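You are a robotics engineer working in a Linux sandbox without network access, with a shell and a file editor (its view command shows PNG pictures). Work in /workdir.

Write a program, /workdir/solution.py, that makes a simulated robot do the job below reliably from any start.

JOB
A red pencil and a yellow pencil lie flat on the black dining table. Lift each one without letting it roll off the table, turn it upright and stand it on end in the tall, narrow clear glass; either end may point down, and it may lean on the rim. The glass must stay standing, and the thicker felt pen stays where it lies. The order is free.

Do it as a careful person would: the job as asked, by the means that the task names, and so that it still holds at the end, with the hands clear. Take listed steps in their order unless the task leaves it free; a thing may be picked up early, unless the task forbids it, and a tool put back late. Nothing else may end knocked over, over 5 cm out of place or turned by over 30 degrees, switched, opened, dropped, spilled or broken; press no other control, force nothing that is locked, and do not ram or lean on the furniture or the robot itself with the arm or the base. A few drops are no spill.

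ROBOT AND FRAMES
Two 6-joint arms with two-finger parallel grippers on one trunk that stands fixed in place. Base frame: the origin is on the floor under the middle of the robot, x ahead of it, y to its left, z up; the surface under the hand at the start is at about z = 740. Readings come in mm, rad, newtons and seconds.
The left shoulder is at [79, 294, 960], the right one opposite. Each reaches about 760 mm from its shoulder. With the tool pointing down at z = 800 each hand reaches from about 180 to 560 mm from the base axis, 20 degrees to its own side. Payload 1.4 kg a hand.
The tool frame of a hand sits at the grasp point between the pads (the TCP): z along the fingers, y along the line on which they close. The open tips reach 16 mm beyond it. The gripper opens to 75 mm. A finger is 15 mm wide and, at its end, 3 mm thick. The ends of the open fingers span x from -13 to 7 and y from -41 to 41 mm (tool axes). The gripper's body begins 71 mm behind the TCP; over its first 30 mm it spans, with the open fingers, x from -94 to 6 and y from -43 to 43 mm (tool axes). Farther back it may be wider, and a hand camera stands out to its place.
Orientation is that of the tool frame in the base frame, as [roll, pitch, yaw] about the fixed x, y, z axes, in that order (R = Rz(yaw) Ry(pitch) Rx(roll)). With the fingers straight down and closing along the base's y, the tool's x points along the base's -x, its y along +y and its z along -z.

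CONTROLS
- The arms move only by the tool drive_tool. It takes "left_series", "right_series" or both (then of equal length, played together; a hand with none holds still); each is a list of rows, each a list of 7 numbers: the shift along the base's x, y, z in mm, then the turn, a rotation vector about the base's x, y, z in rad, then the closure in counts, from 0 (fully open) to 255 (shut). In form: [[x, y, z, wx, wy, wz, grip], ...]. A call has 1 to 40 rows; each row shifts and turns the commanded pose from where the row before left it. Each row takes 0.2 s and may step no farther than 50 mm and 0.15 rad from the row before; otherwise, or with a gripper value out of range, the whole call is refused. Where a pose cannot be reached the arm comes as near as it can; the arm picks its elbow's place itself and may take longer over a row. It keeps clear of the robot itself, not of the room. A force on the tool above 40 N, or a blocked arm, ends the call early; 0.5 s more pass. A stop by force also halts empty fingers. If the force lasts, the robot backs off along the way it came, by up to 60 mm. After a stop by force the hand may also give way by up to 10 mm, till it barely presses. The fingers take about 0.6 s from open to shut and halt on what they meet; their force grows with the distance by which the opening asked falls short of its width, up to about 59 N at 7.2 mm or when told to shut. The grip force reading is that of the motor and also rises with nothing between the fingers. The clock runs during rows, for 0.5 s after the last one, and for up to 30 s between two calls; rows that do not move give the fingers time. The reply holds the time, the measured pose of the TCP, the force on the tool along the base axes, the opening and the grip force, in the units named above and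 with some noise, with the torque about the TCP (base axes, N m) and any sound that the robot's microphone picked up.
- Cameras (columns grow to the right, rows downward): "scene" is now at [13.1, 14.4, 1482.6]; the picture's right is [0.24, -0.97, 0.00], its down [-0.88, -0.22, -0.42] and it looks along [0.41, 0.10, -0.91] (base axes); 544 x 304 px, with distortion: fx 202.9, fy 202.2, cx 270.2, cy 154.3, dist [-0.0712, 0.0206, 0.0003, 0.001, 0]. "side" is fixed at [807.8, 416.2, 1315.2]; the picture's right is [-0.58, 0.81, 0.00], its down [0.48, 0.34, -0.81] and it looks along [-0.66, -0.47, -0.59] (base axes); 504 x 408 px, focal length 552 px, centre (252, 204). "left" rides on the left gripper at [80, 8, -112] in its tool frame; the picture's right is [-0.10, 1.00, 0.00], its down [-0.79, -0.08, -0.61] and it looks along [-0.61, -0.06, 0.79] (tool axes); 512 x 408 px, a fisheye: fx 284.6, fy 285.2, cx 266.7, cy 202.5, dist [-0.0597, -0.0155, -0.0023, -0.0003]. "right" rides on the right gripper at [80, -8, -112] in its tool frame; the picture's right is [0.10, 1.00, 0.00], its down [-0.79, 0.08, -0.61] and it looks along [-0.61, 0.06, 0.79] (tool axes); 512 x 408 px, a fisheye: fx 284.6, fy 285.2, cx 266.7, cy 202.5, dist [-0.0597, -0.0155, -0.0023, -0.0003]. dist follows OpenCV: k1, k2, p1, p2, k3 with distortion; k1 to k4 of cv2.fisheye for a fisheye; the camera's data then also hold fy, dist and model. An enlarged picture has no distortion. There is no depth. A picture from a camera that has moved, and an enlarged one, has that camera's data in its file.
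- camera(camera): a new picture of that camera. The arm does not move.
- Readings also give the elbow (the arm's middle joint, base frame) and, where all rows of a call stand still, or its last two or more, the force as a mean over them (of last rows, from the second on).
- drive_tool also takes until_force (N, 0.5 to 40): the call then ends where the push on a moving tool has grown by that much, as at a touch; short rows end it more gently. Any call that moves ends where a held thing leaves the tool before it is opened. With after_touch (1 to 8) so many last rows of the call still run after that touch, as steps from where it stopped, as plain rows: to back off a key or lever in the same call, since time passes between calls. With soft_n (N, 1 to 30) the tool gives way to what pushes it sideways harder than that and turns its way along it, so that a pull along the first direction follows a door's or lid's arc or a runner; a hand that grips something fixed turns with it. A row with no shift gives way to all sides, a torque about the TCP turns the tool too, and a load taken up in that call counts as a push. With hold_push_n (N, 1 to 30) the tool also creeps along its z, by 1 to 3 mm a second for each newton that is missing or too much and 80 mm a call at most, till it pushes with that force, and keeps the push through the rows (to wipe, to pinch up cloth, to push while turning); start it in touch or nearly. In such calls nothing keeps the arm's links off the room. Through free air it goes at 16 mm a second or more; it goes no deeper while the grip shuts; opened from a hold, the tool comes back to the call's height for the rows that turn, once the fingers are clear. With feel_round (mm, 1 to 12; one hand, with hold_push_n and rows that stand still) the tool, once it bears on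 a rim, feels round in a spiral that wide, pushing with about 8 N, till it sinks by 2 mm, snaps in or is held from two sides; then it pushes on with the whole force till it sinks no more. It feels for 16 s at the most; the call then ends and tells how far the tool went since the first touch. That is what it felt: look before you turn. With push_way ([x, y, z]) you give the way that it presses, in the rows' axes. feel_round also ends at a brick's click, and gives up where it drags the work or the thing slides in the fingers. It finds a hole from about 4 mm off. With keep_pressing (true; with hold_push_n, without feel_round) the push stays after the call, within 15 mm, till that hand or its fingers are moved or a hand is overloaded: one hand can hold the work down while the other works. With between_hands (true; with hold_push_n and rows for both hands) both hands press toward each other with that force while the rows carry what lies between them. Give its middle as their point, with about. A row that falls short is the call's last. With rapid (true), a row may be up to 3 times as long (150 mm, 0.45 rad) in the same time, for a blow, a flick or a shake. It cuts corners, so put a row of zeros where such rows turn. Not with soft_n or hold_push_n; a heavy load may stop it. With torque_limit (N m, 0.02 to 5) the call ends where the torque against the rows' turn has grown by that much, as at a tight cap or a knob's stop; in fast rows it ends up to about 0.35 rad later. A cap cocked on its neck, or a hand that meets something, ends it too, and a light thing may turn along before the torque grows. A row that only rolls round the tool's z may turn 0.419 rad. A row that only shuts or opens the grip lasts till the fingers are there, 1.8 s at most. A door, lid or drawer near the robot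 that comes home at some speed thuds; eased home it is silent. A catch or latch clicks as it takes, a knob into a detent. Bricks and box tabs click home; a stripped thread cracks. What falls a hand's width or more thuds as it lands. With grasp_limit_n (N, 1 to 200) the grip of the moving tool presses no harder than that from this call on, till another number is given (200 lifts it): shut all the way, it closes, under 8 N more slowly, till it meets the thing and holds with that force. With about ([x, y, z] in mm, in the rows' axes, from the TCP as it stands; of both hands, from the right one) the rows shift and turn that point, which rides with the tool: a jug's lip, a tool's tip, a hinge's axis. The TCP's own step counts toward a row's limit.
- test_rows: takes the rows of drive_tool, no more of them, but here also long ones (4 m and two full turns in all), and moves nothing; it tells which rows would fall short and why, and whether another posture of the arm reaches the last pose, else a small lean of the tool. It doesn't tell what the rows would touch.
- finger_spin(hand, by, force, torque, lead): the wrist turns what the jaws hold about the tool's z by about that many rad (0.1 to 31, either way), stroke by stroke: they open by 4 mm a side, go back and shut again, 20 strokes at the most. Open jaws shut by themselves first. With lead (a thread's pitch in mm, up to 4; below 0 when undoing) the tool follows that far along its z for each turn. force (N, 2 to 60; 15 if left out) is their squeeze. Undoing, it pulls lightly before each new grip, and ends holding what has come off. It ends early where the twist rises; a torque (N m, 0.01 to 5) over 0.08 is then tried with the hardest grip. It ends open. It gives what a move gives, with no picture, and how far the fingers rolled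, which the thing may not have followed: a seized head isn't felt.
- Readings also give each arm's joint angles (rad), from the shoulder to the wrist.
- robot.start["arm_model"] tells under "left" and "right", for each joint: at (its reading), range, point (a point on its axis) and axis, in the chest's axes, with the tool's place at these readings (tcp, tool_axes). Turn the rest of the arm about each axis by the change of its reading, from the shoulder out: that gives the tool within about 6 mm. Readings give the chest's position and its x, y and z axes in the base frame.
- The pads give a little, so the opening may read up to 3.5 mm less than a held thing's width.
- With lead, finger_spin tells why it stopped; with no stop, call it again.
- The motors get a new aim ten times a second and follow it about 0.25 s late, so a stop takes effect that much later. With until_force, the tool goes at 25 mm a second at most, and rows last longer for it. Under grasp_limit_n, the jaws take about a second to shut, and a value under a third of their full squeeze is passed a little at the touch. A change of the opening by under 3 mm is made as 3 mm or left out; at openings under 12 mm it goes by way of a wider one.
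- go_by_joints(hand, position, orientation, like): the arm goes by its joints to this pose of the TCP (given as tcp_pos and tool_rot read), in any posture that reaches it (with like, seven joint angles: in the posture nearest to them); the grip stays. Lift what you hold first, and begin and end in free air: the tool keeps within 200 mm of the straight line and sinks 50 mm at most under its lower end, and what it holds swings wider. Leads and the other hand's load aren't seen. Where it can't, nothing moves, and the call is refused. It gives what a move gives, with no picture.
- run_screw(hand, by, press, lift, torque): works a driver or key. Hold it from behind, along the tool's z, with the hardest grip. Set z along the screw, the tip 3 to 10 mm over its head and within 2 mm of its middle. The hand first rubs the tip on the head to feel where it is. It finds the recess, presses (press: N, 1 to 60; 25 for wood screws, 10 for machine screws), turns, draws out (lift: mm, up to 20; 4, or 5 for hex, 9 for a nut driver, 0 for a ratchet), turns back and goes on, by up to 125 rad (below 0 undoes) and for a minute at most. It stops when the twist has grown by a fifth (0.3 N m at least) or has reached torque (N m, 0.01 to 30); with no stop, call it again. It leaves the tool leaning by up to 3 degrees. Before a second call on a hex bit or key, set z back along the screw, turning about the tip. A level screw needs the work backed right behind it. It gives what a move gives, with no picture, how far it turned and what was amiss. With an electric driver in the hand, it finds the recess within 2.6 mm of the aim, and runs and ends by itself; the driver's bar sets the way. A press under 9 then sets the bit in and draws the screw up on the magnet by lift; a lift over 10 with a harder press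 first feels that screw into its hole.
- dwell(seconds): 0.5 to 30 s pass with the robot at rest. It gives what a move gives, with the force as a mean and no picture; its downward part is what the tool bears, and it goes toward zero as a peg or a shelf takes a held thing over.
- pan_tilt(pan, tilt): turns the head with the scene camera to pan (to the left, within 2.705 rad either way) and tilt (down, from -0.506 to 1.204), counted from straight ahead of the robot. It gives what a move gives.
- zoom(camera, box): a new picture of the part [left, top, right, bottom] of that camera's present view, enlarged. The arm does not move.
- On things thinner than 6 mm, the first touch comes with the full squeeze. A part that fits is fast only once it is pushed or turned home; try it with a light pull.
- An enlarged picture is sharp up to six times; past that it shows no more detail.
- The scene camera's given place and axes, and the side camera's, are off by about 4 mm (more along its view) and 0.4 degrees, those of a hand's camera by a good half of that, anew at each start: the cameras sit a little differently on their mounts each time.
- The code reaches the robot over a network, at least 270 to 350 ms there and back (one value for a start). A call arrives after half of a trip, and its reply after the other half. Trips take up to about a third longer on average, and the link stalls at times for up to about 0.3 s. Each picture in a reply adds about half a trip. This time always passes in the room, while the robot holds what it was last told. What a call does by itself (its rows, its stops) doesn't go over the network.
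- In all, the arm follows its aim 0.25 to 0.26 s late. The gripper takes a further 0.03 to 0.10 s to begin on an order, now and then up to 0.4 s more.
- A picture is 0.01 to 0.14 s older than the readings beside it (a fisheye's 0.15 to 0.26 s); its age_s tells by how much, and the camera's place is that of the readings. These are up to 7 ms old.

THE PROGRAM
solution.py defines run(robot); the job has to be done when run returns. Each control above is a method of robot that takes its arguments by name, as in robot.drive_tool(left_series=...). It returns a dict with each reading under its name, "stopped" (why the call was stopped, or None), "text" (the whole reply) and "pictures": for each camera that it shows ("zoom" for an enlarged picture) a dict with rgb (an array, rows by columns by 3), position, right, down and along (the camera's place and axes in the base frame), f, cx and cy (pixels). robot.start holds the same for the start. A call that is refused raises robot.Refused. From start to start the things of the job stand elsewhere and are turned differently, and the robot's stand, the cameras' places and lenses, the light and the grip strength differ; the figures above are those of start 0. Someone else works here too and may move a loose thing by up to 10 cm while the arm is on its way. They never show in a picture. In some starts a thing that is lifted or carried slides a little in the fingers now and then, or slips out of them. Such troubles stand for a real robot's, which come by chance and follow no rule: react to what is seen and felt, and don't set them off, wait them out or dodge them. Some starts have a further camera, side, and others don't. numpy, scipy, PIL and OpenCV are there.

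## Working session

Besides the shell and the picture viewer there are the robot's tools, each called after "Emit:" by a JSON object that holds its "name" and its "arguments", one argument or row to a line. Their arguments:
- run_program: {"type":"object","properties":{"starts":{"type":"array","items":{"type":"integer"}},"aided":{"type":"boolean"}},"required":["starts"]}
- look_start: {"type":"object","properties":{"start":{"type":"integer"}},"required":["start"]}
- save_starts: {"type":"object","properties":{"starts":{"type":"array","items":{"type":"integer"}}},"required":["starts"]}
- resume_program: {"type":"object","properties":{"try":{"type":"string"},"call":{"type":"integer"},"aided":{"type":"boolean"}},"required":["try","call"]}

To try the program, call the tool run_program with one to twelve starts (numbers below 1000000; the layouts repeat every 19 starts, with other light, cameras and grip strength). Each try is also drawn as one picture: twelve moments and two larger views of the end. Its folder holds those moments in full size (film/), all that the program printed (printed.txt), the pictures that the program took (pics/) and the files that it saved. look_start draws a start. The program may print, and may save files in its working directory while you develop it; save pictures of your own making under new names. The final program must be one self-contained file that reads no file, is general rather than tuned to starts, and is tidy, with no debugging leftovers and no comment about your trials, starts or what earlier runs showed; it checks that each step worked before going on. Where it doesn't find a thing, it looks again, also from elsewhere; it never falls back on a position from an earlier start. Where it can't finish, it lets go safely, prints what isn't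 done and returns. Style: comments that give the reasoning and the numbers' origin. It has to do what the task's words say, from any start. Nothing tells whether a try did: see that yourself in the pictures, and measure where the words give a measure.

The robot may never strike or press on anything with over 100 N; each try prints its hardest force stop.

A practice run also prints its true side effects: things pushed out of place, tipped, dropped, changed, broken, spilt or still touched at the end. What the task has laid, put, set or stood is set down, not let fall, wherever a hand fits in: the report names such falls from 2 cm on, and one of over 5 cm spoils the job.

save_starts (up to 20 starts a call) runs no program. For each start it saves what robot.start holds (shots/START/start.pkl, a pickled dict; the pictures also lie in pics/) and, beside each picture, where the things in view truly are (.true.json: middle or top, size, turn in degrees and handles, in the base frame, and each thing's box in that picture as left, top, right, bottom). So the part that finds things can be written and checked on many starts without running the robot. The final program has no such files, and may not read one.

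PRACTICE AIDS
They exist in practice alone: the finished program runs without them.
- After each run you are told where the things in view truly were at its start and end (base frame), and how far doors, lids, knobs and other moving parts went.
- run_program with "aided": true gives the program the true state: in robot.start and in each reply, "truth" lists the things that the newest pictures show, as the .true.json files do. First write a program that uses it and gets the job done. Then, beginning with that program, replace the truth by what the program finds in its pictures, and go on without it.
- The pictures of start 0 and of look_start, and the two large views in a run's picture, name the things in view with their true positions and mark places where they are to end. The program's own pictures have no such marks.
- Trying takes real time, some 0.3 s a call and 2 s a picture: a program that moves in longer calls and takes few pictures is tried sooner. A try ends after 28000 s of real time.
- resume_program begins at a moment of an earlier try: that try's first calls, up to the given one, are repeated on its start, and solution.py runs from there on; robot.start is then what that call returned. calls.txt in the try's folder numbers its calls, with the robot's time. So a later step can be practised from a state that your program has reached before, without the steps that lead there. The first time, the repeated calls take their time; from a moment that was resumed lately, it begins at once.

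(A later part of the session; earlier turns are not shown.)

```bash
cd /workdir && wc dev/sol.py && cat dev/wrap.py && sed -n 1,330p dev/sol.py
```

```text
 1386  8352 66041 dev/sol.py


_run = run


def run(robot):
    import pickle, sys
    log = [("start", {}, dict(robot.start), [])]

    class Proxy:
        start = robot.start
        Refused = robot.Refused

        def __getattr__(self, name):
            def call(**kw):
                stack, f = [], sys._getframe(1)
                while f is not None and f.f_code.co_name != "run":
                    stack.append(f.f_code.co_name)
                    f = f.f_back
                try:
                    reply = getattr(robot, name)(**kw)
                except robot.Refused as e:
                    log.append((name, kw, {"refused": str(e)}, stack[::-1]))
                    raise
                log.append((name, kw, dict(reply), stack[::-1]))
                return reply
            return call

    try:
        _run(Proxy())
    finally:
        pickle.dump(log, open("log.pkl", "wb"))
"""Stand a red and a yellow pencil on end in a tall glass.

The glass is only 28 mm shorter inside than a pencil, so each pencil is pinched close to one
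end, turned upright low over the table and lowered in until it stands on the glass's floor.
The arms' readings are off by centimetres at that pose and the glass tips at a touch, so the
held pencil is measured against the glass in pairs of pictures from two places of the head.

Lengths are in mm and angles in rad, in the base frame unless a comment says otherwise.
"""
from dataclasses import dataclass, replace
from itertools import chain, islice, product

import cv2
import numpy as np
from scipy.optimize import least_squares
from scipy.spatial import cKDTree
from scipy.spatial.transform import Rotation

UP = np.array([0.0, 0.0, 1.0])
HANDS = {"left": 1, "right": -1}    # the sign of y on each hand's side
COLOURS = ("yellow", "red")

# Sizes of the things, measured in enlarged pictures.
TABLE = 740.0
LENGTH, RADIUS = 160.0, 4.0         # a six-sided pencil, 8 over its corners and 7 over its flats
LYING_Z = TABLE + 3.5               # the axis of a pencil that lies on a flat
RIM_Z, RIM_R = 879.5, 30.5          # the middle of the glass's rim bead
BEAD = 1.3                          # the bead's radius
FLOOR_Z, FLOOR_R = 749.0, 21.3      # the floor inside the glass
FOOT_R = 23.2                       # the glass's outside at the table

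# The grip, in the tool frame. The pencil crosses the fingertips at PINCH, 75 degrees off the
# tool's z, its long part under the hand camera. With less, the gripper's body would come down
# on the table; with more, the wrist cannot bend far enough to hold the pencil upright.
SLANT = np.radians(75)
ALONG = np.array([np.sin(SLANT), 0.0, np.cos(SLANT)])
PINCH = np.array([0.0, 0.0, 14.0])
# How much of the pencil sticks out behind the pinch: the pads reach 10 back, and the
# sharpened cone is 20 long, so that their lowest corner still bears on the full thickness.
STUB = {"blunt": 15.0, "sharp": 25.0}
OPEN, LOOSE, SHUT = 170, 180, 255   # grip counts for gaps of 25, 22 and 0
SQUEEZE = 25                        # N; ample for a few grams, and harmless to wood

BESIDE = 115.0                      # from the glass's axis to where the pencil is turned upright
BESIDE_Z = TABLE + 60               # its lower end there, where the readings can be 30 off
# The lower end's height over the glass, or over a pencil that is in it.
HOVER = 22.0                        # for the last look before it goes in
CROSS = 48.0                        # on the way across, where a stretched arm sags by 15
TRAVEL_Z = 955.0                    # an empty hand at this height clears a pencil in the glass
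ROUNDS = 20                         # picks in all, for pencils that are moved away or slip out


class Setback(Exception):
    """A step did not work; the hand has to withdraw, and the table is looked at afresh."""


class Awkward(Setback):
    """A setback that the chosen grasp may be to blame for."""


# ---------------------------------------------------------------------------------- geometry

def unit(v):
    v = np.asarray(v, float)
    return v / np.maximum(np.linalg.norm(v, axis=-1, keepdims=True), 1e-9)


def heading(angle):
    return np.array([np.cos(angle), np.sin(angle), 0.0])


def bearing(v):
    return np.arctan2(v[1], v[0])


def angle_between(a, b):
    return np.arccos(np.clip(unit(a) @ unit(b), -1, 1))


def limited(v, most):
    return v * min(1.0, most / max(np.linalg.norm(v), 1e-9))


def ring(radius, z, angles):
    angles = np.asarray(angles, float)
    return np.column_stack([radius * np.cos(angles), radius * np.sin(angles), z + 0 * angles])


def column(centre, radius, low, high):
    """Points that bound an upright cylinder."""
    angles = np.arange(8) * np.pi / 4
    return np.vstack([ring(radius, z, angles) for z in (low, high)]) + centre * [1, 1, 0]


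def grid(x0, x1, y0, y1, step, z):
    x, y = np.meshgrid(np.arange(x0, x1, step), np.arange(y0, y1, step), indexing="ij")
    return np.stack([x, y, z + 0.0 * x], -1)


@dataclass
class Rod:
    """A pencil's axis: one end, and the direction to the other."""
    start: np.ndarray
    way: np.ndarray

    def at(self, s):
        return self.start + np.multiply.outer(s, self.way)

    def at_height(self, z):
        return self.at((z - self.start[2]) / self.way[2])

    def reversed(self):
        return Rod(self.at(LENGTH), -self.way)

    def distance(self, points):
        s = np.clip((points - self.start) @ self.way, 0, LENGTH)
        return np.linalg.norm(points - self.at(s), axis=-1)


def tool_axes(way, facing, slant=SLANT):
    """The tool's axes with the pencil along `way` and the fingers pointing toward `facing`."""
    facing = unit(facing - (facing @ way) * way)
    x = np.sin(slant) * way - np.cos(slant) * facing
    z = np.cos(slant) * way + np.sin(slant) * facing
    return np.column_stack([x, np.cross(z, x), z])


def pinching(point, axes):
    """The pose (TCP, axes) that puts the pinch at a point."""
    return point - axes @ PINCH, axes


def raised(pose, height):
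    return pose[0] + height * UP, pose[1]


def turned(pose, angle):
    return pose[0], Rotation.from_rotvec(angle * UP).as_matrix() @ pose[1]


def step_between(a, b):
    """The shift and the rotation vector that lead from one pose to another."""
    return np.r_[b[0] - a[0], Rotation.from_matrix(b[1] @ a[1].T).as_rotvec()]


def divided(a, b, stride):
    """The way from one pose to another as a count of equal steps, and that step."""
    step = step_between(a, b)
    count = int(max(np.linalg.norm(step[:3]) / stride, np.linalg.norm(step[3:]) / 0.12)) + 1
    return count, step / count


def poses_along(poses):
    """The poses that a hand passes on its way through some, at most 20 apart."""
    passed = poses[:1]
    for a, b in zip(poses, poses[1:]):
        count, step = divided(a, b, 20)
        passed += [(a[0] + i * step[:3], Rotation.from_rotvec(i * step[3:]).as_matrix() @ a[1])
                   for i in range(1, count + 1)]
    return passed


def park_pose(hand):
    """Aside with the fingers down, out of the head's view of the table."""
    return np.array([300.0, 300.0 * HANDS[hand], 1000.0]), np.diag([-1.0, 1.0, -1.0])


def finger_points(gap, spacing):
    """The fingers' outline in the tool frame, from close-up pictures of the gripper."""
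    points = []
    for z in np.arange(16, -72, -spacing):
        back = np.interp(z, [-40, -27, 16], [-94, -50, -6])
        half = min(gap / 2 + 3 + 0.37 * (16 - z), 43)
        points += product(np.linspace(back, 6, 2 + int((6 - back) / 12)),
                          np.linspace(-half, half, 7), [z])
    return np.array(points)


def hand_points():
    """The whole hand in the tool frame: fingers, body, motor and wrist, camera and its stalk."""
    boxes = [(-94, 6, 43, -101, -71), (-85, -5, 40, -280, -101),
             (74, 102, 22, -136, -108), (-5, 74, 14, -140, -120)]
    points = list(finger_points(25, 7))
    for x0, x1, half, z0, z1 in boxes:
        spans = (x0, x1), (-half, half), (z0, z1)
        points += product(*(np.linspace(a, b, 2 + int((b - a) / 18)) for a, b in spans))
    return np.array(points)


HAND = hand_points()
FINGERTIPS = np.array([point for point in finger_points(22, 3) if point[0] > -20])


# ---------------------------------------------------------------------------------- pictures

class View:
    """A picture with its camera; `mount` is the camera's shift and turn in its own axes."""

    def __init__(self, picture, mount=np.zeros(6)):
        axes = np.column_stack([unit(picture[name]) for name in ("right", "down", "along")])
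        self.picture = picture
        self.rgb = np.asarray(picture["rgb"])
        self.place = picture["position"] + axes @ mount[:3]
        self.axes = axes @ Rotation.from_rotvec(mount[3:]).as_matrix()
        self.focal = np.array([picture["f"], picture.get("fy", picture["f"])])
        # The centre is counted from the picture's corner, half a pixel before the first pixel.
        self.centre = np.array([picture["cx"], picture["cy"]]) - 0.5
        self.size = np.array(self.rgb.shape[1::-1])

    def pixel(self, points):
        local = (points - self.place) @ self.axes
        off_axis = np.maximum(np.hypot(local[..., 0], local[..., 1]), 1e-9)
        k = self.picture.get("dist", [0, 0])
        if self.picture.get("model") == "fisheye":
            r = np.arctan2(off_axis, local[..., 2])
            r = r * (1 + k[0] * r**2 + k[1] * r**4 + k[2] * r**6 + k[3] * r**8)
        else:
            r = off_axis / np.maximum(local[..., 2], 1e-3)
            r = r * (1 + k[0] * r**2 + k[1] * r**4)
        return self.centre + self.focal * local[..., :2] * (r / off_axis)[..., None]

    def on_level(self, rays, z):
        """Where lines of sight meet the height z."""
        return self.place + rays * (z - self.place[2]) / rays[..., 2:]

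    def on_table(self, pixels):
        """The table's points at pixels of an enlarged, hence undistorted, picture."""
        xy = (pixels - self.centre) / self.focal
        return self.on_level(np.column_stack([xy, np.ones(len(xy))]) @ self.axes.T, TABLE)

    def sample(self, points, image=None):
        """The picture, or an image made from it, at points in space; NaN outside the view."""
        image = np.asarray(self.rgb if image is None else image, np.float32)
        pixels = self.pixel(points).reshape(-1, 2).astype(np.float32)
        count = len(pixels)
        rows = np.pad(pixels, ((0, -count % 512), (0, 0))).reshape(-1, 512, 2)
        values = cv2.remap(image, rows, None, cv2.INTER_LINEAR, borderValue=(np.nan,) * 4)
        depth = image.shape[2:]
        return values.reshape((-1,) + depth)[:count].reshape(points.shape[:-1] + depth)

    def shade(self, blur):
        """Log brightness, in which contrasts do not depend on the exposure."""
        return cv2.GaussianBlur(np.log(self.rgb.mean(2) + 8), (0, 0), blur)


def white_balance(rgb):
    """The channels' factors that take out the colour cast: most samples show the neutral table."""
    seen = rgb[np.isfinite(rgb[..., 0])]
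    grey = np.median(seen, 0) + 10 if len(seen) else np.ones(3)
    return np.clip(grey.mean() / grey, 0.8, 1.25)


def paint(rgb, colour):
    """How surely each sample has a pencil's colour, from 0 to 1, whatever else is in view.

    The hue is 0 for pure red and 1 for pure yellow; the pencils are saturated above 0.5, the
    wooden floor and reflections in the glass to 0.35. The dark table makes the cameras
    overexpose, which clips the cast and halves the saturation.
    """
    balance, rgb = white_balance(rgb), np.nan_to_num(rgb)
    burnt = np.clip((rgb[..., 0] - 225) / 25, 0, 1)
    r, g, b = np.moveaxis(rgb * balance ** (1 - burnt[..., None]), -1, 0)
    hue = (g - b) / np.maximum(r - b, 1)
    fits = hue < 0.4 if colour == "red" else (hue > 0.55 + 0.15 * burnt) & (hue < 1.25)
    saturation = (r - b) / (r + 25) * (1 + 0.5 * burnt)
    return (np.clip((saturation - 0.2) / 0.3, 0, 1) * fits).astype(np.float32)


def stain(rgb, colour):
    """Like `paint`, for a pencil on the table, which the glare there bleaches to a pale tint.

    That still has 20 levels more red than green, or green than blue; the grain makes 5.
    What is burnt white has no cast to take out, so the tint also has to show as it is.
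    """
    balance, rgb = white_balance(rgb), np.nan_to_num(rgb)
    r, g, b = np.moveaxis(rgb * balance, -1, 0)
    lead = r - g - (g - b).clip(0) if colour == "red" else g - b - (r - g).clip(0)
    lead = np.minimum(lead, rgb[..., 0] - rgb[..., 2])
    return np.clip((lead - 6) / 20, 0, 1).astype(np.float32)


def strip(view, rod, along, sideways):
    """The picture resampled in mm along and across a rod, and the direction across."""
    across = unit(np.cross(rod.way, rod.at(LENGTH / 2) - view.place))
    return view.sample(rod.at(along)[:, None] + np.outer(sideways, across)), across


def find_band(view, guess, colour, reach, tint):
    """The straight band, within `reach` and 35 degrees of a guess, that holds the most colour.

    What lies 12 to either side is taken off, so that broad things of that colour do not count.
    """
    middle = LENGTH / 2
    t = np.arange(-reach - 25.0, reach + 25)
    rgb, across = strip(view, guess, np.arange(-reach, LENGTH + reach), t)
    weight = tint(rgb, colour) * np.nan_to_num(rgb[..., 0]) / 255
    bands = []
    for slope in np.arange(-0.7, 0.7, 0.015):
        shear = np.array([[1, slope, -slope * (middle + reach)], [0, 1, 0]])
        sheared = cv2.warpAffine(weight, shear, weight.shape[::-1],
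                                 flags=cv2.INTER_LINEAR | cv2.WARP_INVERSE_MAP)
        sums = np.convolve(sheared.sum(0), np.ones(7), "same")
        sums = sums[25:-25] - np.maximum(sums[13:-37], sums[37:-13])
        bands.append((sums.max(), slope, t[25 + sums.argmax()]))
    _, slope, offset = max(bands)
    way = unit(guess.way + slope * across)
    return Rod(guess.at(middle) + offset * across - middle * way, way)


def centre_line(view, rough, colour, reach):
    """A rod that the view shows on the pencil's centre line, from a band of its colour.

    A flat that catches the light turns white, so the colour's middle can be 2 off. Each row
    gets a rising and a falling edge one pencil's width apart instead, in a mix of channels
    in which every flat is brighter than the table.
    """
    step = 0.2
    s, t = np.arange(-reach, LENGTH + reach), np.arange(-12, 12.01, step)
    rgb, across = strip(view, rough, s, np.r_[t, 13:40, -40:-13])
    coloured = paint(rgb, colour)[:, np.flatnonzero(np.abs(t) < 3)].max(1) > 0.6
    level = rgb[:, :len(t)] @ ([1, -0.6, 0] if colour == "red" else [1, 0, 0])
    level = cv2.GaussianBlur(np.sqrt(np.maximum(level, 0)), (9, 5), sigmaX=1.5, sigmaY=1)
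    rise = np.nan_to_num(np.gradient(level, axis=1))
    widths = np.arange(round(6.6 / step), round(9.8 / step))
    left = np.arange(len(t) - widths[-1])[:, None]
    centres = t[left] + widths * step / 2
    pairs = np.sqrt(rise[:, left].clip(0) * (-rise[:, left + widths]).clip(0))
    pairs = (pairs * (np.abs(centres) < 3.5)).reshape(len(s), -1)
    best = pairs.argmax(1)
    strength, centre, width = pairs.max(1), centres.ravel()[best], widths[best % len(widths)]
```

```bash
cd /workdir && sed -n 330,860p dev/sol.py
```

```text
    strength, centre, width = pairs.max(1), centres.ravel()[best], widths[best % len(widths)]
    if coloured.sum() < 30:
        return None
    good = coloured & (strength > 0.4 * np.percentile(strength[coloured], 75))
    if good.sum() < 30:
        return None
    good &= np.abs(width - np.median(width[good])) * step < 0.9

    def misfit(line, scale=1.0):
        return (line[0] + line[1] * s[good] / LENGTH - centre[good]) / scale

    line = np.zeros(2)
    for scale in (1.0, 0.15):
        line = least_squares(misfit, line, loss="cauchy", args=(scale,)).x
    if (np.abs(misfit(line)) < 0.4).sum() < 30:
        return None
    return Rod(rough.start + line[0] * across, unit(LENGTH * rough.way + line[1] * across))


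def extent(view, rod, colour, tint):
    """Where the pencil's colour begins and ends along a rod, in its longest unbroken run."""
    s = np.arange(-70, LENGTH + 70, 0.5)
    rgb, _ = strip(view, rod, s, np.arange(-30, 30.1, 0.5))
    painted = tint(rgb, colour)
    # One of its flats is to have the colour, and not also both flanks 8 away, as the floor would.
    on = np.flatnonzero(painted[:, 53:68].max(1) - painted[:, [44, 76]].min(1) > 0.4)
    if not len(on):
        return None
    # Gaps of up to 6 are bridged: the glass's rim may cross the pencil.
    run = max(np.split(on, np.flatnonzero(np.diff(on) > 12) + 1), key=len)
    return s[run[0]] - 0.25, s[run[-1]] + 0.25


def overshoot(view, point, way, end):
    """How far an end seems to reach past itself: a blunt end's edge, seen aslant, does."""
    if end == "sharp":
        return 0.0
    return 3.7 * abs(1 / np.tan(max(angle_between(way, point - view.place), 0.3)))


def trace_lying(view, guess, colour, reach, z=LYING_Z):
    """A pencil that lies at height z: a rod from its first end, and the length that shows."""
    band = find_band(view, guess, colour, reach, stain)
    seen = centre_line(view, band, colour, reach) or band
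    a, b = view.on_level(seen.at(np.array([0, LENGTH / 2])) - view.place, z)
    rod = Rod(a, unit(b - a))
    ends = extent(view, rod, colour, stain)
    if ends is None:
        return None, 0.0
    return Rod(rod.at(ends[0]), rod.way), ends[1] - ends[0]


def trace_upright(views, guess, colour, reach):
    """An upright pencil's axis: where the planes through it and the two cameras meet."""
    normals = []
    for view in views:
        seen = centre_line(view, find_band(view, guess, colour, reach, paint), colour, reach)
        if seen is None:
            return None
        normals.append(unit(np.cross(seen.start - view.place, seen.way)))
    way = unit(np.cross(*normals))
    way = way * np.sign(way @ guess.way)
    if way @ guess.way < 0.8:
        return None
    sides = [normal @ view.place for normal, view in zip(normals, views)]
    start = np.linalg.solve([*normals, way], [*sides, way @ guess.start])
    return Rod(start, way)


def lower_end(views, rod, colour, end):
    """How far along a downward rod the pencil ends, or None if no view shows that end free."""
    found = []
    for view in views:
        ends = extent(view, rod, colour, paint)
        if ends is None:
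            continue
        # The other pencil, or the picture's border, may cut it short.
        rgb, _ = strip(view, rod, ends[1] + np.arange(1.0, 6), np.arange(-40.0, 41))
        other = next(name for name in COLOURS if name != colour)
        if np.isfinite(rgb[:, 38:43]).all() and paint(rgb, other)[:, 38:43].mean() < 0.2:
            found.append(ends[1] - overshoot(view, rod.at(ends[1]), rod.way, end))
    if not found:
        return None
    return np.mean(found) if np.ptp(found) < 5 else max(found)


def blunt_end_first(view, rod, length):
    """The lying pencil from its blunt end, which has its edges out where the cone has none."""
    def edges(s):
        across = strip(view, rod, s, np.arange(-5, 5.1, 0.5))[0].mean(0)
        steps = np.abs(np.diff(across, axis=0)).sum(1)
        return np.nansum(steps[:5] + steps[-5:]) - np.nansum(steps[6:14])

    rod = Rod(rod.at((length - LENGTH) / 2), rod.way)
    near = np.arange(4.0, 9)
    return rod if edges(near) > edges(LENGTH - near) else rod.reversed()


def fit_glass(view, guess, reach):
    """The glass's place near a guess, and how well its outline fits there (0 to 1).

    Pairs of points straddle its edges: the rim is a light band, the side walls are dark,
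    the floor is lighter than the wall behind it, and the foot is darker than the table.
    """
    to_camera = (view.place - guess)[:2]
    near = bearing(to_camera)
    taper = (RIM_R + 1 - FOOT_R) / (RIM_Z - TABLE)
    # The side walls show where the line of sight is a tangent to the cone.
    tangent = np.arccos(min((FOOT_R + taper * (view.place[2] - TABLE)) / np.hypot(*to_camera), 1))
    round_, arc = np.arange(48) * np.pi / 24, np.linspace(-1.3, 1.3, 16)
    z = np.linspace(TABLE + 15, RIM_Z - 20, 20)
    wall = FOOT_R + taper * (z - TABLE)
    edges = [(RIM_R, RIM_R - 2.2, RIM_Z, round_), (RIM_R, RIM_R + 2.2, RIM_Z, round_),
             (wall + 0.3, wall - 1.7, z, np.full(len(z), near + tangent)),
             (wall + 0.3, wall - 1.7, z, np.full(len(z), near - tangent)),
             (FLOOR_R - 1, FLOOR_R + 1, FLOOR_Z, near + np.pi + arc),
             (FOOT_R + 1, FOOT_R - 1, TABLE, near + arc)]
    light = np.vstack([ring(r, height, angles) for r, _, height, angles in edges])
    dark = np.vstack([ring(r, height, angles) for _, r, height, angles in edges])
    shade = view.shade(0.6)
    place = guess
    for span, step in ((reach, 1.0), (1.5, 0.2)):
        places = (place * [1, 1, 0] + grid(-span, span, -span, span, step, 0)).reshape(-1, 1, 3)
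        contrast = view.sample(places + light, shade) - view.sample(places + dark, shade)
        scores = np.nan_to_num(np.tanh(contrast / 0.12)).mean(1)
        place = places[scores.argmax(), 0]
    return place, scores.max()


class Overview:
    """One picture of the whole table, laid out as a map."""
    AREA = (150, 850, -520, 520)    # as far as the hands reach
    CELL = 2.0

    def __init__(self, view):
        self.view = view
        self.points = grid(*self.AREA, self.CELL, LYING_Z)
        self.rgb = view.sample(self.points)
        x, y = self.points[:, 0, 0], self.points[0, :, 1]
        # The innermost long steps are the table's edges. Chairs hide parts of its sides, and
        # both pencils in a line would run across half its width.
        sides = y[self.long_steps(self.rgb, 0.5)]
        self.right = sides[sides < 0].max(initial=y[0]) - self.CELL
        self.left = sides[sides > 0].min(initial=y[-1]) + self.CELL
        across = (y > self.right + 6) & (y < self.left - 6)
        ends = x[self.long_steps(self.rgb[:, across].transpose(1, 0, 2), 0.7)]
        self.near = ends[ends < x.mean()].max(initial=x[0]) - self.CELL
        self.inside = np.isfinite(self.rgb[..., 0]) & np.outer(x > self.near + 6, across)

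    @staticmethod
    def long_steps(rgb, share):
        """The columns of a map at which its colour steps by a quarter, over a share of them."""
        shade = cv2.GaussianBlur(np.log(rgb + 8), (1, 9), 3)
        step = np.abs(shade[:, 4:] - shade[:, :-4]).max(2)
        length = np.maximum(np.isfinite(step).sum(0), 100)
        return 2 + np.flatnonzero((np.nan_to_num(step) > 0.25).sum(0) > share * length)

    def glass_guesses(self):
        """The likeliest places of the glass, which tints the table behind it green."""
        rgb = cv2.GaussianBlur(self.view.rgb.astype(np.float32), (0, 0), 1.2)
        tint = np.log((rgb[..., 1] + 4) / (rgb[..., 0] + 4))
        tint = tint - np.nanmedian(self.view.sample(self.points[self.inside], tint))
        tint = np.clip(tint, -0.03, 0.15)
        places = (self.points * [1, 1, 0])[::2, ::2][self.inside[::2, ::2]]

        def mean_tint(sideways):
            offsets = np.array(list(product([0], sideways, range(745, 850, 15))))
            return np.nan_to_num(self.view.sample(places[:, None] + offsets, tint)).mean(1)

        scores = mean_tint([-18, -9, 0, 9, 18]) - np.maximum(mean_tint([-40]), mean_tint([40]))
        for _ in range(4):
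            best = places[scores.argmax()]
            scores[np.linalg.norm(places - best, axis=1) < 35] = -1
            yield best

    def pencil_guesses(self, colour):
        """Thin, straight streaks of a colour on the table, the nearest to full length first."""
        tinted = cv2.GaussianBlur(stain(self.rgb, colour), (0, 0), 0.8)
        mask = ((tinted > 0.4) & self.inside).astype(np.uint8)
        count, labels = cv2.connectedComponents(cv2.dilate(mask, np.ones((5, 5))))
        found = []
        for label in range(1, count):
            points = self.points[(labels == label) & (mask > 0)]
            if len(points) < 25:
                continue
            centre = points.mean(0)
            axes = np.linalg.svd(points - centre, full_matrices=False)[2]
            along, across = axes[:2] @ (points - centre).T
            if np.ptp(along) > 60 and across.std() < 6:
                start = centre + (along.min() + along.max() - LENGTH) / 2 * axes[0]
                found.append((abs(np.ptp(along) - LENGTH), Rod(start, axes[0])))
        return [rod for _, rod in sorted(found, key=lambda pair: pair[0])[:3]]

    def clutter(self):
        """Points on the tops of whatever lies bright on the dark table, like the felt pen."""
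        value = np.nan_to_num(self.rgb).max(2).astype(np.uint8)
        bright = (value.astype(int) - cv2.medianBlur(value, 25) > 60) & self.inside
        _, labels, stats, _ = cv2.connectedComponentsWithStats(bright.astype(np.uint8))
        large = stats[:, cv2.CC_STAT_AREA] * self.CELL**2 > 300    # glints are smaller
        return self.points[bright & large[labels]] + 6 * UP        # the pen is 11 thick


def table_matches(a, b, centre):
    """Pairs of pixels at which two views show the same spot of the table's mottling."""
    points = grid(centre[0] - 230, centre[0] + 230, centre[1] - 230, centre[1] + 230, 1.0, TABLE)
    maps = []
    for view in (a, b):
        shade = view.sample(points, view.shade(0.3))
        detail = cv2.GaussianBlur(shade, (0, 0), 1.2) - cv2.GaussianBlur(shade, (25, 25), 6)
        maps.append(np.nan_to_num(np.tanh(detail / 0.15)))
    half, reach = 24, 26    # patches of 5 cm; the mount's error shifts them by up to 2 cm
    wide = half + reach
    pairs = []
    for i, j in product(range(wide, len(points) - wide, 18), repeat=2):
        patch = maps[0][i - half:i + half + 1, j - half:j + half + 1]
        if (patch == 0).any():
            continue
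        fit = cv2.matchTemplate(maps[1][i - wide:i + wide + 1, j - wide:j + wide + 1], patch,
                                cv2.TM_CCOEFF_NORMED)
        u, v = np.unravel_index(fit.argmax(), fit.shape)
        if fit[u, v] < 0.7 or min(u, v) == 0 or max(u, v) == 2 * reach:
            continue
        # The top of a parabola through the peak gives fractions of a millimetre.
        fine = [0.5 * (f[0] - f[2]) / min(f[0] - 2 * f[1] + f[2], -1e-6)
                for f in (fit[u - 1:u + 2, v], fit[u, v - 1:v + 2])]
        shift = [u - reach + fine[0], v - reach + fine[1], 0]
        pairs.append([a.pixel(points[i, j]), b.pixel(points[i, j] + shift)])
    return np.reshape(pairs, (-1, 2, 2))


def fit_mount(views, centre):
    """The head camera's error on its mount, from views of the table at different pans.

    The stated 4 mm and 0.4 degrees would spoil a depth from two such views by centimetres.
    """
    spread = np.array([3, 3, 5, 0.007, 0.007, 0.007])
    pairs = [(i, j, table_matches(views[i], views[j], centre))
             for i in range(len(views)) for j in range(i)]

    def misfit(error, scale):
        moved = [View(view.picture, error * spread) for view in views]
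        gaps = np.vstack([moved[i].on_table(pixels[:, 0]) - moved[j].on_table(pixels[:, 1])
                          for i, j, pixels in pairs])[:, :2].ravel()
        # A lower camera shrinks all gaps alike, which must not count as a better fit.
        gaps *= (views[0].place[2] - TABLE) / (moved[0].place[2] - TABLE) / scale
        # False matches get little say, while the stated spread keeps its full weight.
        return np.r_[np.sign(gaps) * np.sqrt(np.log1p(gaps**2)), error]

    error = np.zeros(6)
    for scale in (3.0, 1.0, 0.3):
        error = least_squares(misfit, error, args=(scale,)).x
    return error * spread


# ------------------------------------------------------------------------------------- robot

class Rig:
    """The robot's controls, in poses (TCP, axes) and in points to look at."""

    def __init__(self, robot):
        self.robot = robot
        self.readings = robot.start
        self.aim = {hand: self.pose(hand) for hand in HANDS}
        self.grip = dict.fromkeys(HANDS, 0)
        self.lens = robot.start["pictures"]["scene"]
        self.head = tuple(robot.start["head pan, tilt"])
        self.neck = self.lens["position"] - self.head_camera(*self.head)["position"]
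        self.mount = np.zeros(6)

    def pose(self, hand):
        turn = Rotation.from_euler("xyz", self.readings[hand + "_tool_rot"])
        return np.array(self.readings[hand + "_tcp_pos"], float), turn.as_matrix()

    def holds(self, hand):
        """A pencil keeps the shut fingers 5.4 to 7 apart; empty ones read 0."""
        return self.grip[hand] == SHUT and 3.5 < self.readings[hand + "_gripper_width"] < 9.5

    def drive(self, hand, poses, grip=None, stride=30.0, wait=1, **options):
        """Go through poses in rows of at most `stride` and 0.12 rad, then rest `wait` rows."""
        if grip is not None:
            self.grip[hand] = grip
        rows = []
        for pose in poses:
            count, step = divided(self.aim[hand], pose, stride)
            rows += [[*step.tolist(), self.grip[hand]]] * count
            self.aim[hand] = pose
        rows += [[0.0] * 6 + [self.grip[hand]]] * wait
        for first in range(0, len(rows), 40):
            self.readings = self.robot.drive_tool(
                **{hand + "_series": rows[first:first + 40]}, **options)
            short = f"{hand} hand out of reach" in self.readings["text"]
            if short or self.readings["stopped"]:
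                # This is true within the friction's 10 or so, until the hand is parked.
                self.aim[hand] = self.pose(hand)
                if short:
                    raise Awkward("the arm falls short")
                raise Setback(self.readings["stopped"].split(";")[0])

    def lag(self, hand):
        """How far the hand reads above its aim; friction makes that 3 to 7 on the way down."""
        return self.pose(hand)[0][2] - self.aim[hand][0][2]

    def steer(self, hand, pose, stride=12.0):
        """Go to where the readings give a pose.

        Friction holds the arm some mm off its aim. That lag stays the same as long as the hand
        goes on downward, so it is added to the aim.
        """
        lag = step_between(self.pose(hand), self.aim[hand])
        turn = Rotation.from_rotvec(limited(lag[3:], 0.04)).as_matrix()
        self.drive(hand, [(pose[0] + limited(lag[:3], 20), turn @ pose[1])], stride=stride)

    def park(self, hand, height):
        """Straight up to a height, then aside."""
        aim, parked = self.aim[hand], park_pose(hand)
        for pose in (raised(aim, max(height - aim[0][2], 0)), parked):
            try:
                self.drive(hand, [pose], wait=0)
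            except Setback as setback:
                print(f"{hand} hand, on its way aside: {setback}")
        # Rows are steps from the last aim, which a stop leaves in doubt; this sets it outright.
        try:
            self.readings = self.robot.go_by_joints(
                hand=hand, position=parked[0].tolist(), orientation=[np.pi, 0.0, np.pi],
                like=list(self.robot.start[hand + "_joint angles"]))
        except self.robot.Refused as refusal:
            print(f"{hand} hand, on its way aside: {refusal}")
        else:
            self.aim[hand] = self.pose(hand) if self.readings["stopped"] else parked

    def reaches(self, hand, poses):
        steps = map(step_between, [self.aim[hand], *poses], poses)
        rows = [[*step.tolist(), self.grip[hand]] for step in steps]
        try:
            return f"{hand} hand would fall short" not in self.robot.test_rows(
                **{hand + "_series": rows})
        except self.robot.Refused:
            return False

    @staticmethod
    def head_camera(pan, tilt):
        """The scene camera from the neck; the offsets fit its stated places as the head turns."""
        along = np.cos(tilt) * heading(pan) - np.sin(tilt) * UP
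        right = heading(pan - np.pi / 2)
        down = np.cross(along, right)
        return dict(along=along, right=right, down=down,
                    position=3.5 * heading(pan) - 20.7 * down + 92 * along)

    def head_view(self, head):
        """The geometry that the scene camera would have at a pan and tilt."""
        camera = self.head_camera(*head)
        return View({**self.lens, **camera, "position": self.neck + camera["position"]})

    def widest_pair(self, points):
        """Two head poses that keep the points in view and set the camera farthest apart.

        The camera sits ahead of the pan axis, which gives some 120 between its two places.
        """
        fitting = []
        for head in product(np.arange(-1.4, 1.41, 0.05), np.arange(0.5, 1.2, 0.05)):
            view = self.head_view(head)
            pixels = view.pixel(points)
            if (pixels > 4).all() and (pixels < view.size - 4).all():
                fitting.append((view.place[1], head))
        return [max(fitting)[1], min(fitting)[1]]

    def look(self, head, points):
        """An enlarged picture of the points from a head pose."""
        if head != self.head:
            self.readings = self.robot.pan_tilt(pan=float(head[0]), tilt=float(head[1]))
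            self.head = head
        view = self.head_view(head)
        pixels = view.pixel(points)
        low = np.clip(pixels.min(0) - 3, 0, view.size - 24)
        high = np.clip(pixels.max(0) + 3, low + 24, view.size)
        reply = self.robot.zoom(camera="scene", box=[int(v) for v in (*low, *high)])
        return View(reply["pictures"]["zoom"], self.mount)

    def look_twice(self, heads, points):
        """The points from both head poses, beginning with the one that the head is in."""
        return [self.look(head, points) for head in sorted(heads, key=lambda h: h != self.head)]

    def hand_view(self, hand):
        return View(self.robot.camera(camera=hand)["pictures"][hand])


# ------------------------------------------------------------------------------------- plans

@dataclass
class Stand:
    """How a pencil is to stand in the glass when the fingers open."""
    foot: np.ndarray    # its lower end, from the point under the glass's axis at z = 0
    axes: np.ndarray    # the tool's true axes
    score: float


def facing_glass(glass, hand, swing):
    """The fingers' direction at the glass: `swing` off the line of sight, to leave it free."""
    return heading(bearing(glass) - HANDS[hand] * swing)


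def choose_stand(glass, hand, swings, stub, other):
    """The stance with the most room to the glass and to the pencil that is in it, if any.

    The pencil leans a few degrees, so that it sinks against the rim on a known side. The first
    one leans away from the robot and stands on that side too, which leaves the near half of
    the floor to the second and keeps its top from under either hand.
    """
    best = None
    for swing in swings:
        facing = facing_glass(glass, hand, swing)
        if other is None:
            away = heading(bearing(glass) - HANDS[hand] * np.radians(25))
            choices = [(offset * away, (offset + 12) * away) for offset in (6, 4, 2)]
        else:
            angles = np.arange(12) * np.pi / 6
            feet = np.vstack([ring(radius, 0, angles) for radius in (7, 10, 12.5)])
            choices = [(foot, foot + lean) for foot in feet for lean in ring(9, 0, angles)]
        for foot, mouth in choices:
            rod = Rod(foot + FLOOR_Z * UP, unit(mouth - foot + (RIM_Z - FLOOR_Z) * UP))
            axes = tool_axes(-rod.way, facing)
            room = min(FLOOR_R - np.hypot(*foot[:2]), RIM_R - 3 - np.hypot(*mouth[:2])) - RADIUS
            # Where the fingers would come within 5 of the rim, they stop that much higher.
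            fingers = rod.at(LENGTH - stub) + (FINGERTIPS - PINCH) @ axes.T
            over_rim = np.abs(np.hypot(fingers[:, 0], fingers[:, 1]) - RIM_R) < 3
            rise = max(RIM_Z + BEAD + 5 - fingers[over_rim, 2].min(), 0.0)
            if other is None:
                room = min(room, foot @ away)    # the room that is left to the second
            else:
                # The pencil comes straight down, so it sweeps from the plumb line to its lean.
                s = np.arange(0, LENGTH, 8.0)
                swept = np.vstack([rod.at(s), rod.start + np.outer(s, UP)])
                room = min(room, other.distance(swept + glass).min() - 2 * RADIUS + 1)
                # The other's top stands higher than the fingers and must stay 6 from them.
                tops = other.at(np.array([0.85, 0.92, 1]) * LENGTH) - glass
                aside = np.linalg.norm(fingers[:, None, :2] - tops[:, :2], axis=2).min(1)
                under = fingers[aside < RADIUS + 6, 2]
                rise = max(rise, tops[-1, 2] + 5 - under.min(initial=np.inf))
            # Leaning away from the hand, it falls clear of the fingers.
            score = min(room, 8) - 0.5 * rise + 15 * rod.way @ facing - abs(swing - swings[0]) * 3
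            if best is None or score > best.score:
                best = Stand(rod.start + rise * UP, axes, score)
    return best


@dataclass
class Grasp:
    """A way to take a lying pencil."""
    colour: str
    hand: str
    end: str        # the end that lies behind the fingers
    rod: Rod        # from that end
    stub: float     # from that end to the pinch
    lift: float     # how high the pencil is raised before it is carried off
    lean: float     # of the fingers about the pencil, pointing away from the robot
    slant: float    # between the fingers and the pencil

    def pinch_pose(self, rod=None):
        rod = rod or self.rod
        axes = tool_axes(rod.way, np.array([self.lean, 0, -1]), self.slant)
        return pinching(rod.at(self.stub), axes)

    def approach(self, rod=None):
        """The empty hand's way: across at 110 or more, above all but the glass, then down."""
        pose = self.pinch_pose(rod)
        return [park_pose(self.hand), raised(pose, max(self.lift, 110)), pose]


@dataclass
class Upend(Grasp):
    """A grasp close to one end, to turn the pencil upright beside the glass."""
    swing: float    # see facing_glass

    def carry(self, glass):
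        """Up a little, then round and upright, with the free end kept low: a slip falls short."""
        facing = facing_glass(glass, self.hand, self.swing)
        # Bearings from 0 to 2 pi make the pencil swing by the robot's side, as the wrist can.
        first, last = bearing(self.rod.way) % (2 * np.pi), bearing(-facing) % (2 * np.pi)
        poses = [raised(self.pinch_pose(), self.lift)]
        for share in np.linspace(0.1, 1, 10):
            out, pitch = heading(first + share * (last - first)), share * np.pi / 2
            way = np.cos(pitch) * out - np.sin(pitch) * UP
            middle = (1 - share) * self.rod.at(LENGTH / 2) + share * (glass - BESIDE * facing)
            tip = middle + LENGTH / 2 * way
            tip[2] = max(LYING_Z + self.lift, TABLE + share * (BESIDE_Z - TABLE))
            axes = tool_axes(way, -np.sin(pitch) * out - np.cos(pitch) * UP)
            poses.append(pinching(tip - (LENGTH - self.stub) * way, axes))
        return poses


@dataclass
class Shift(Grasp):
    """A grasp anywhere along a pencil, to lay it where there is room to take it by an end."""
    goal: Rod

    def carry(self, glass):
        return [raised(self.pinch_pose(rod), self.lift) for rod in (self.rod, self.goal)]


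class Obstacles:
    """What a hand has to keep clear of while it takes the pencil that lies along `rod`."""

    def __init__(self, glass, top, overview, rod):
        self.glass, self.top, self.overview = glass, top, overview
        clutter = overview.clutter()
        self.others = cKDTree(clutter[rod.distance(clutter - 6 * UP) > RADIUS + 4])

    def room_to_glass(self, points):
        """The least distance from points to the glass, or to the pencil that sticks out of it."""
        radius = np.interp(points[:, 2], [TABLE, RIM_Z, RIM_Z + 30],
                           [FOOT_R, RIM_R + BEAD, RIM_R + 8])
        aside = np.linalg.norm((points - self.glass)[:, :2], axis=1) - radius
        above = points[:, 2] - self.top
        return np.where(above > 0, np.hypot(aside.clip(0), above), aside).min()

    def free_places(self, rod):
        """Rods crosswise on the table with 25 of free space round them, the nearest first.

        They lie as far out to a side as lets the hand take their outer end; see `cost`.
        """
        way = heading(np.copysign(np.pi / 2, rod.way[1]))
        sides = self.overview.right + LENGTH / 2 + 85, self.overview.left - LENGTH / 2 - 85
        middles = np.array(list(product(np.arange(self.overview.near + 90, 510, 30), sides,
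                                        [LYING_Z])))
        for middle in sorted(middles, key=lambda m: np.linalg.norm(m - rod.at(LENGTH / 2))):
            place = Rod(middle - LENGTH / 2 * way, way)
            points = place.at(np.linspace(0, LENGTH, 17))
            if min(self.room_to_glass(points), self.others.query(points)[0].min()) > 25:
                yield place

    def cost(self, grasp):
```

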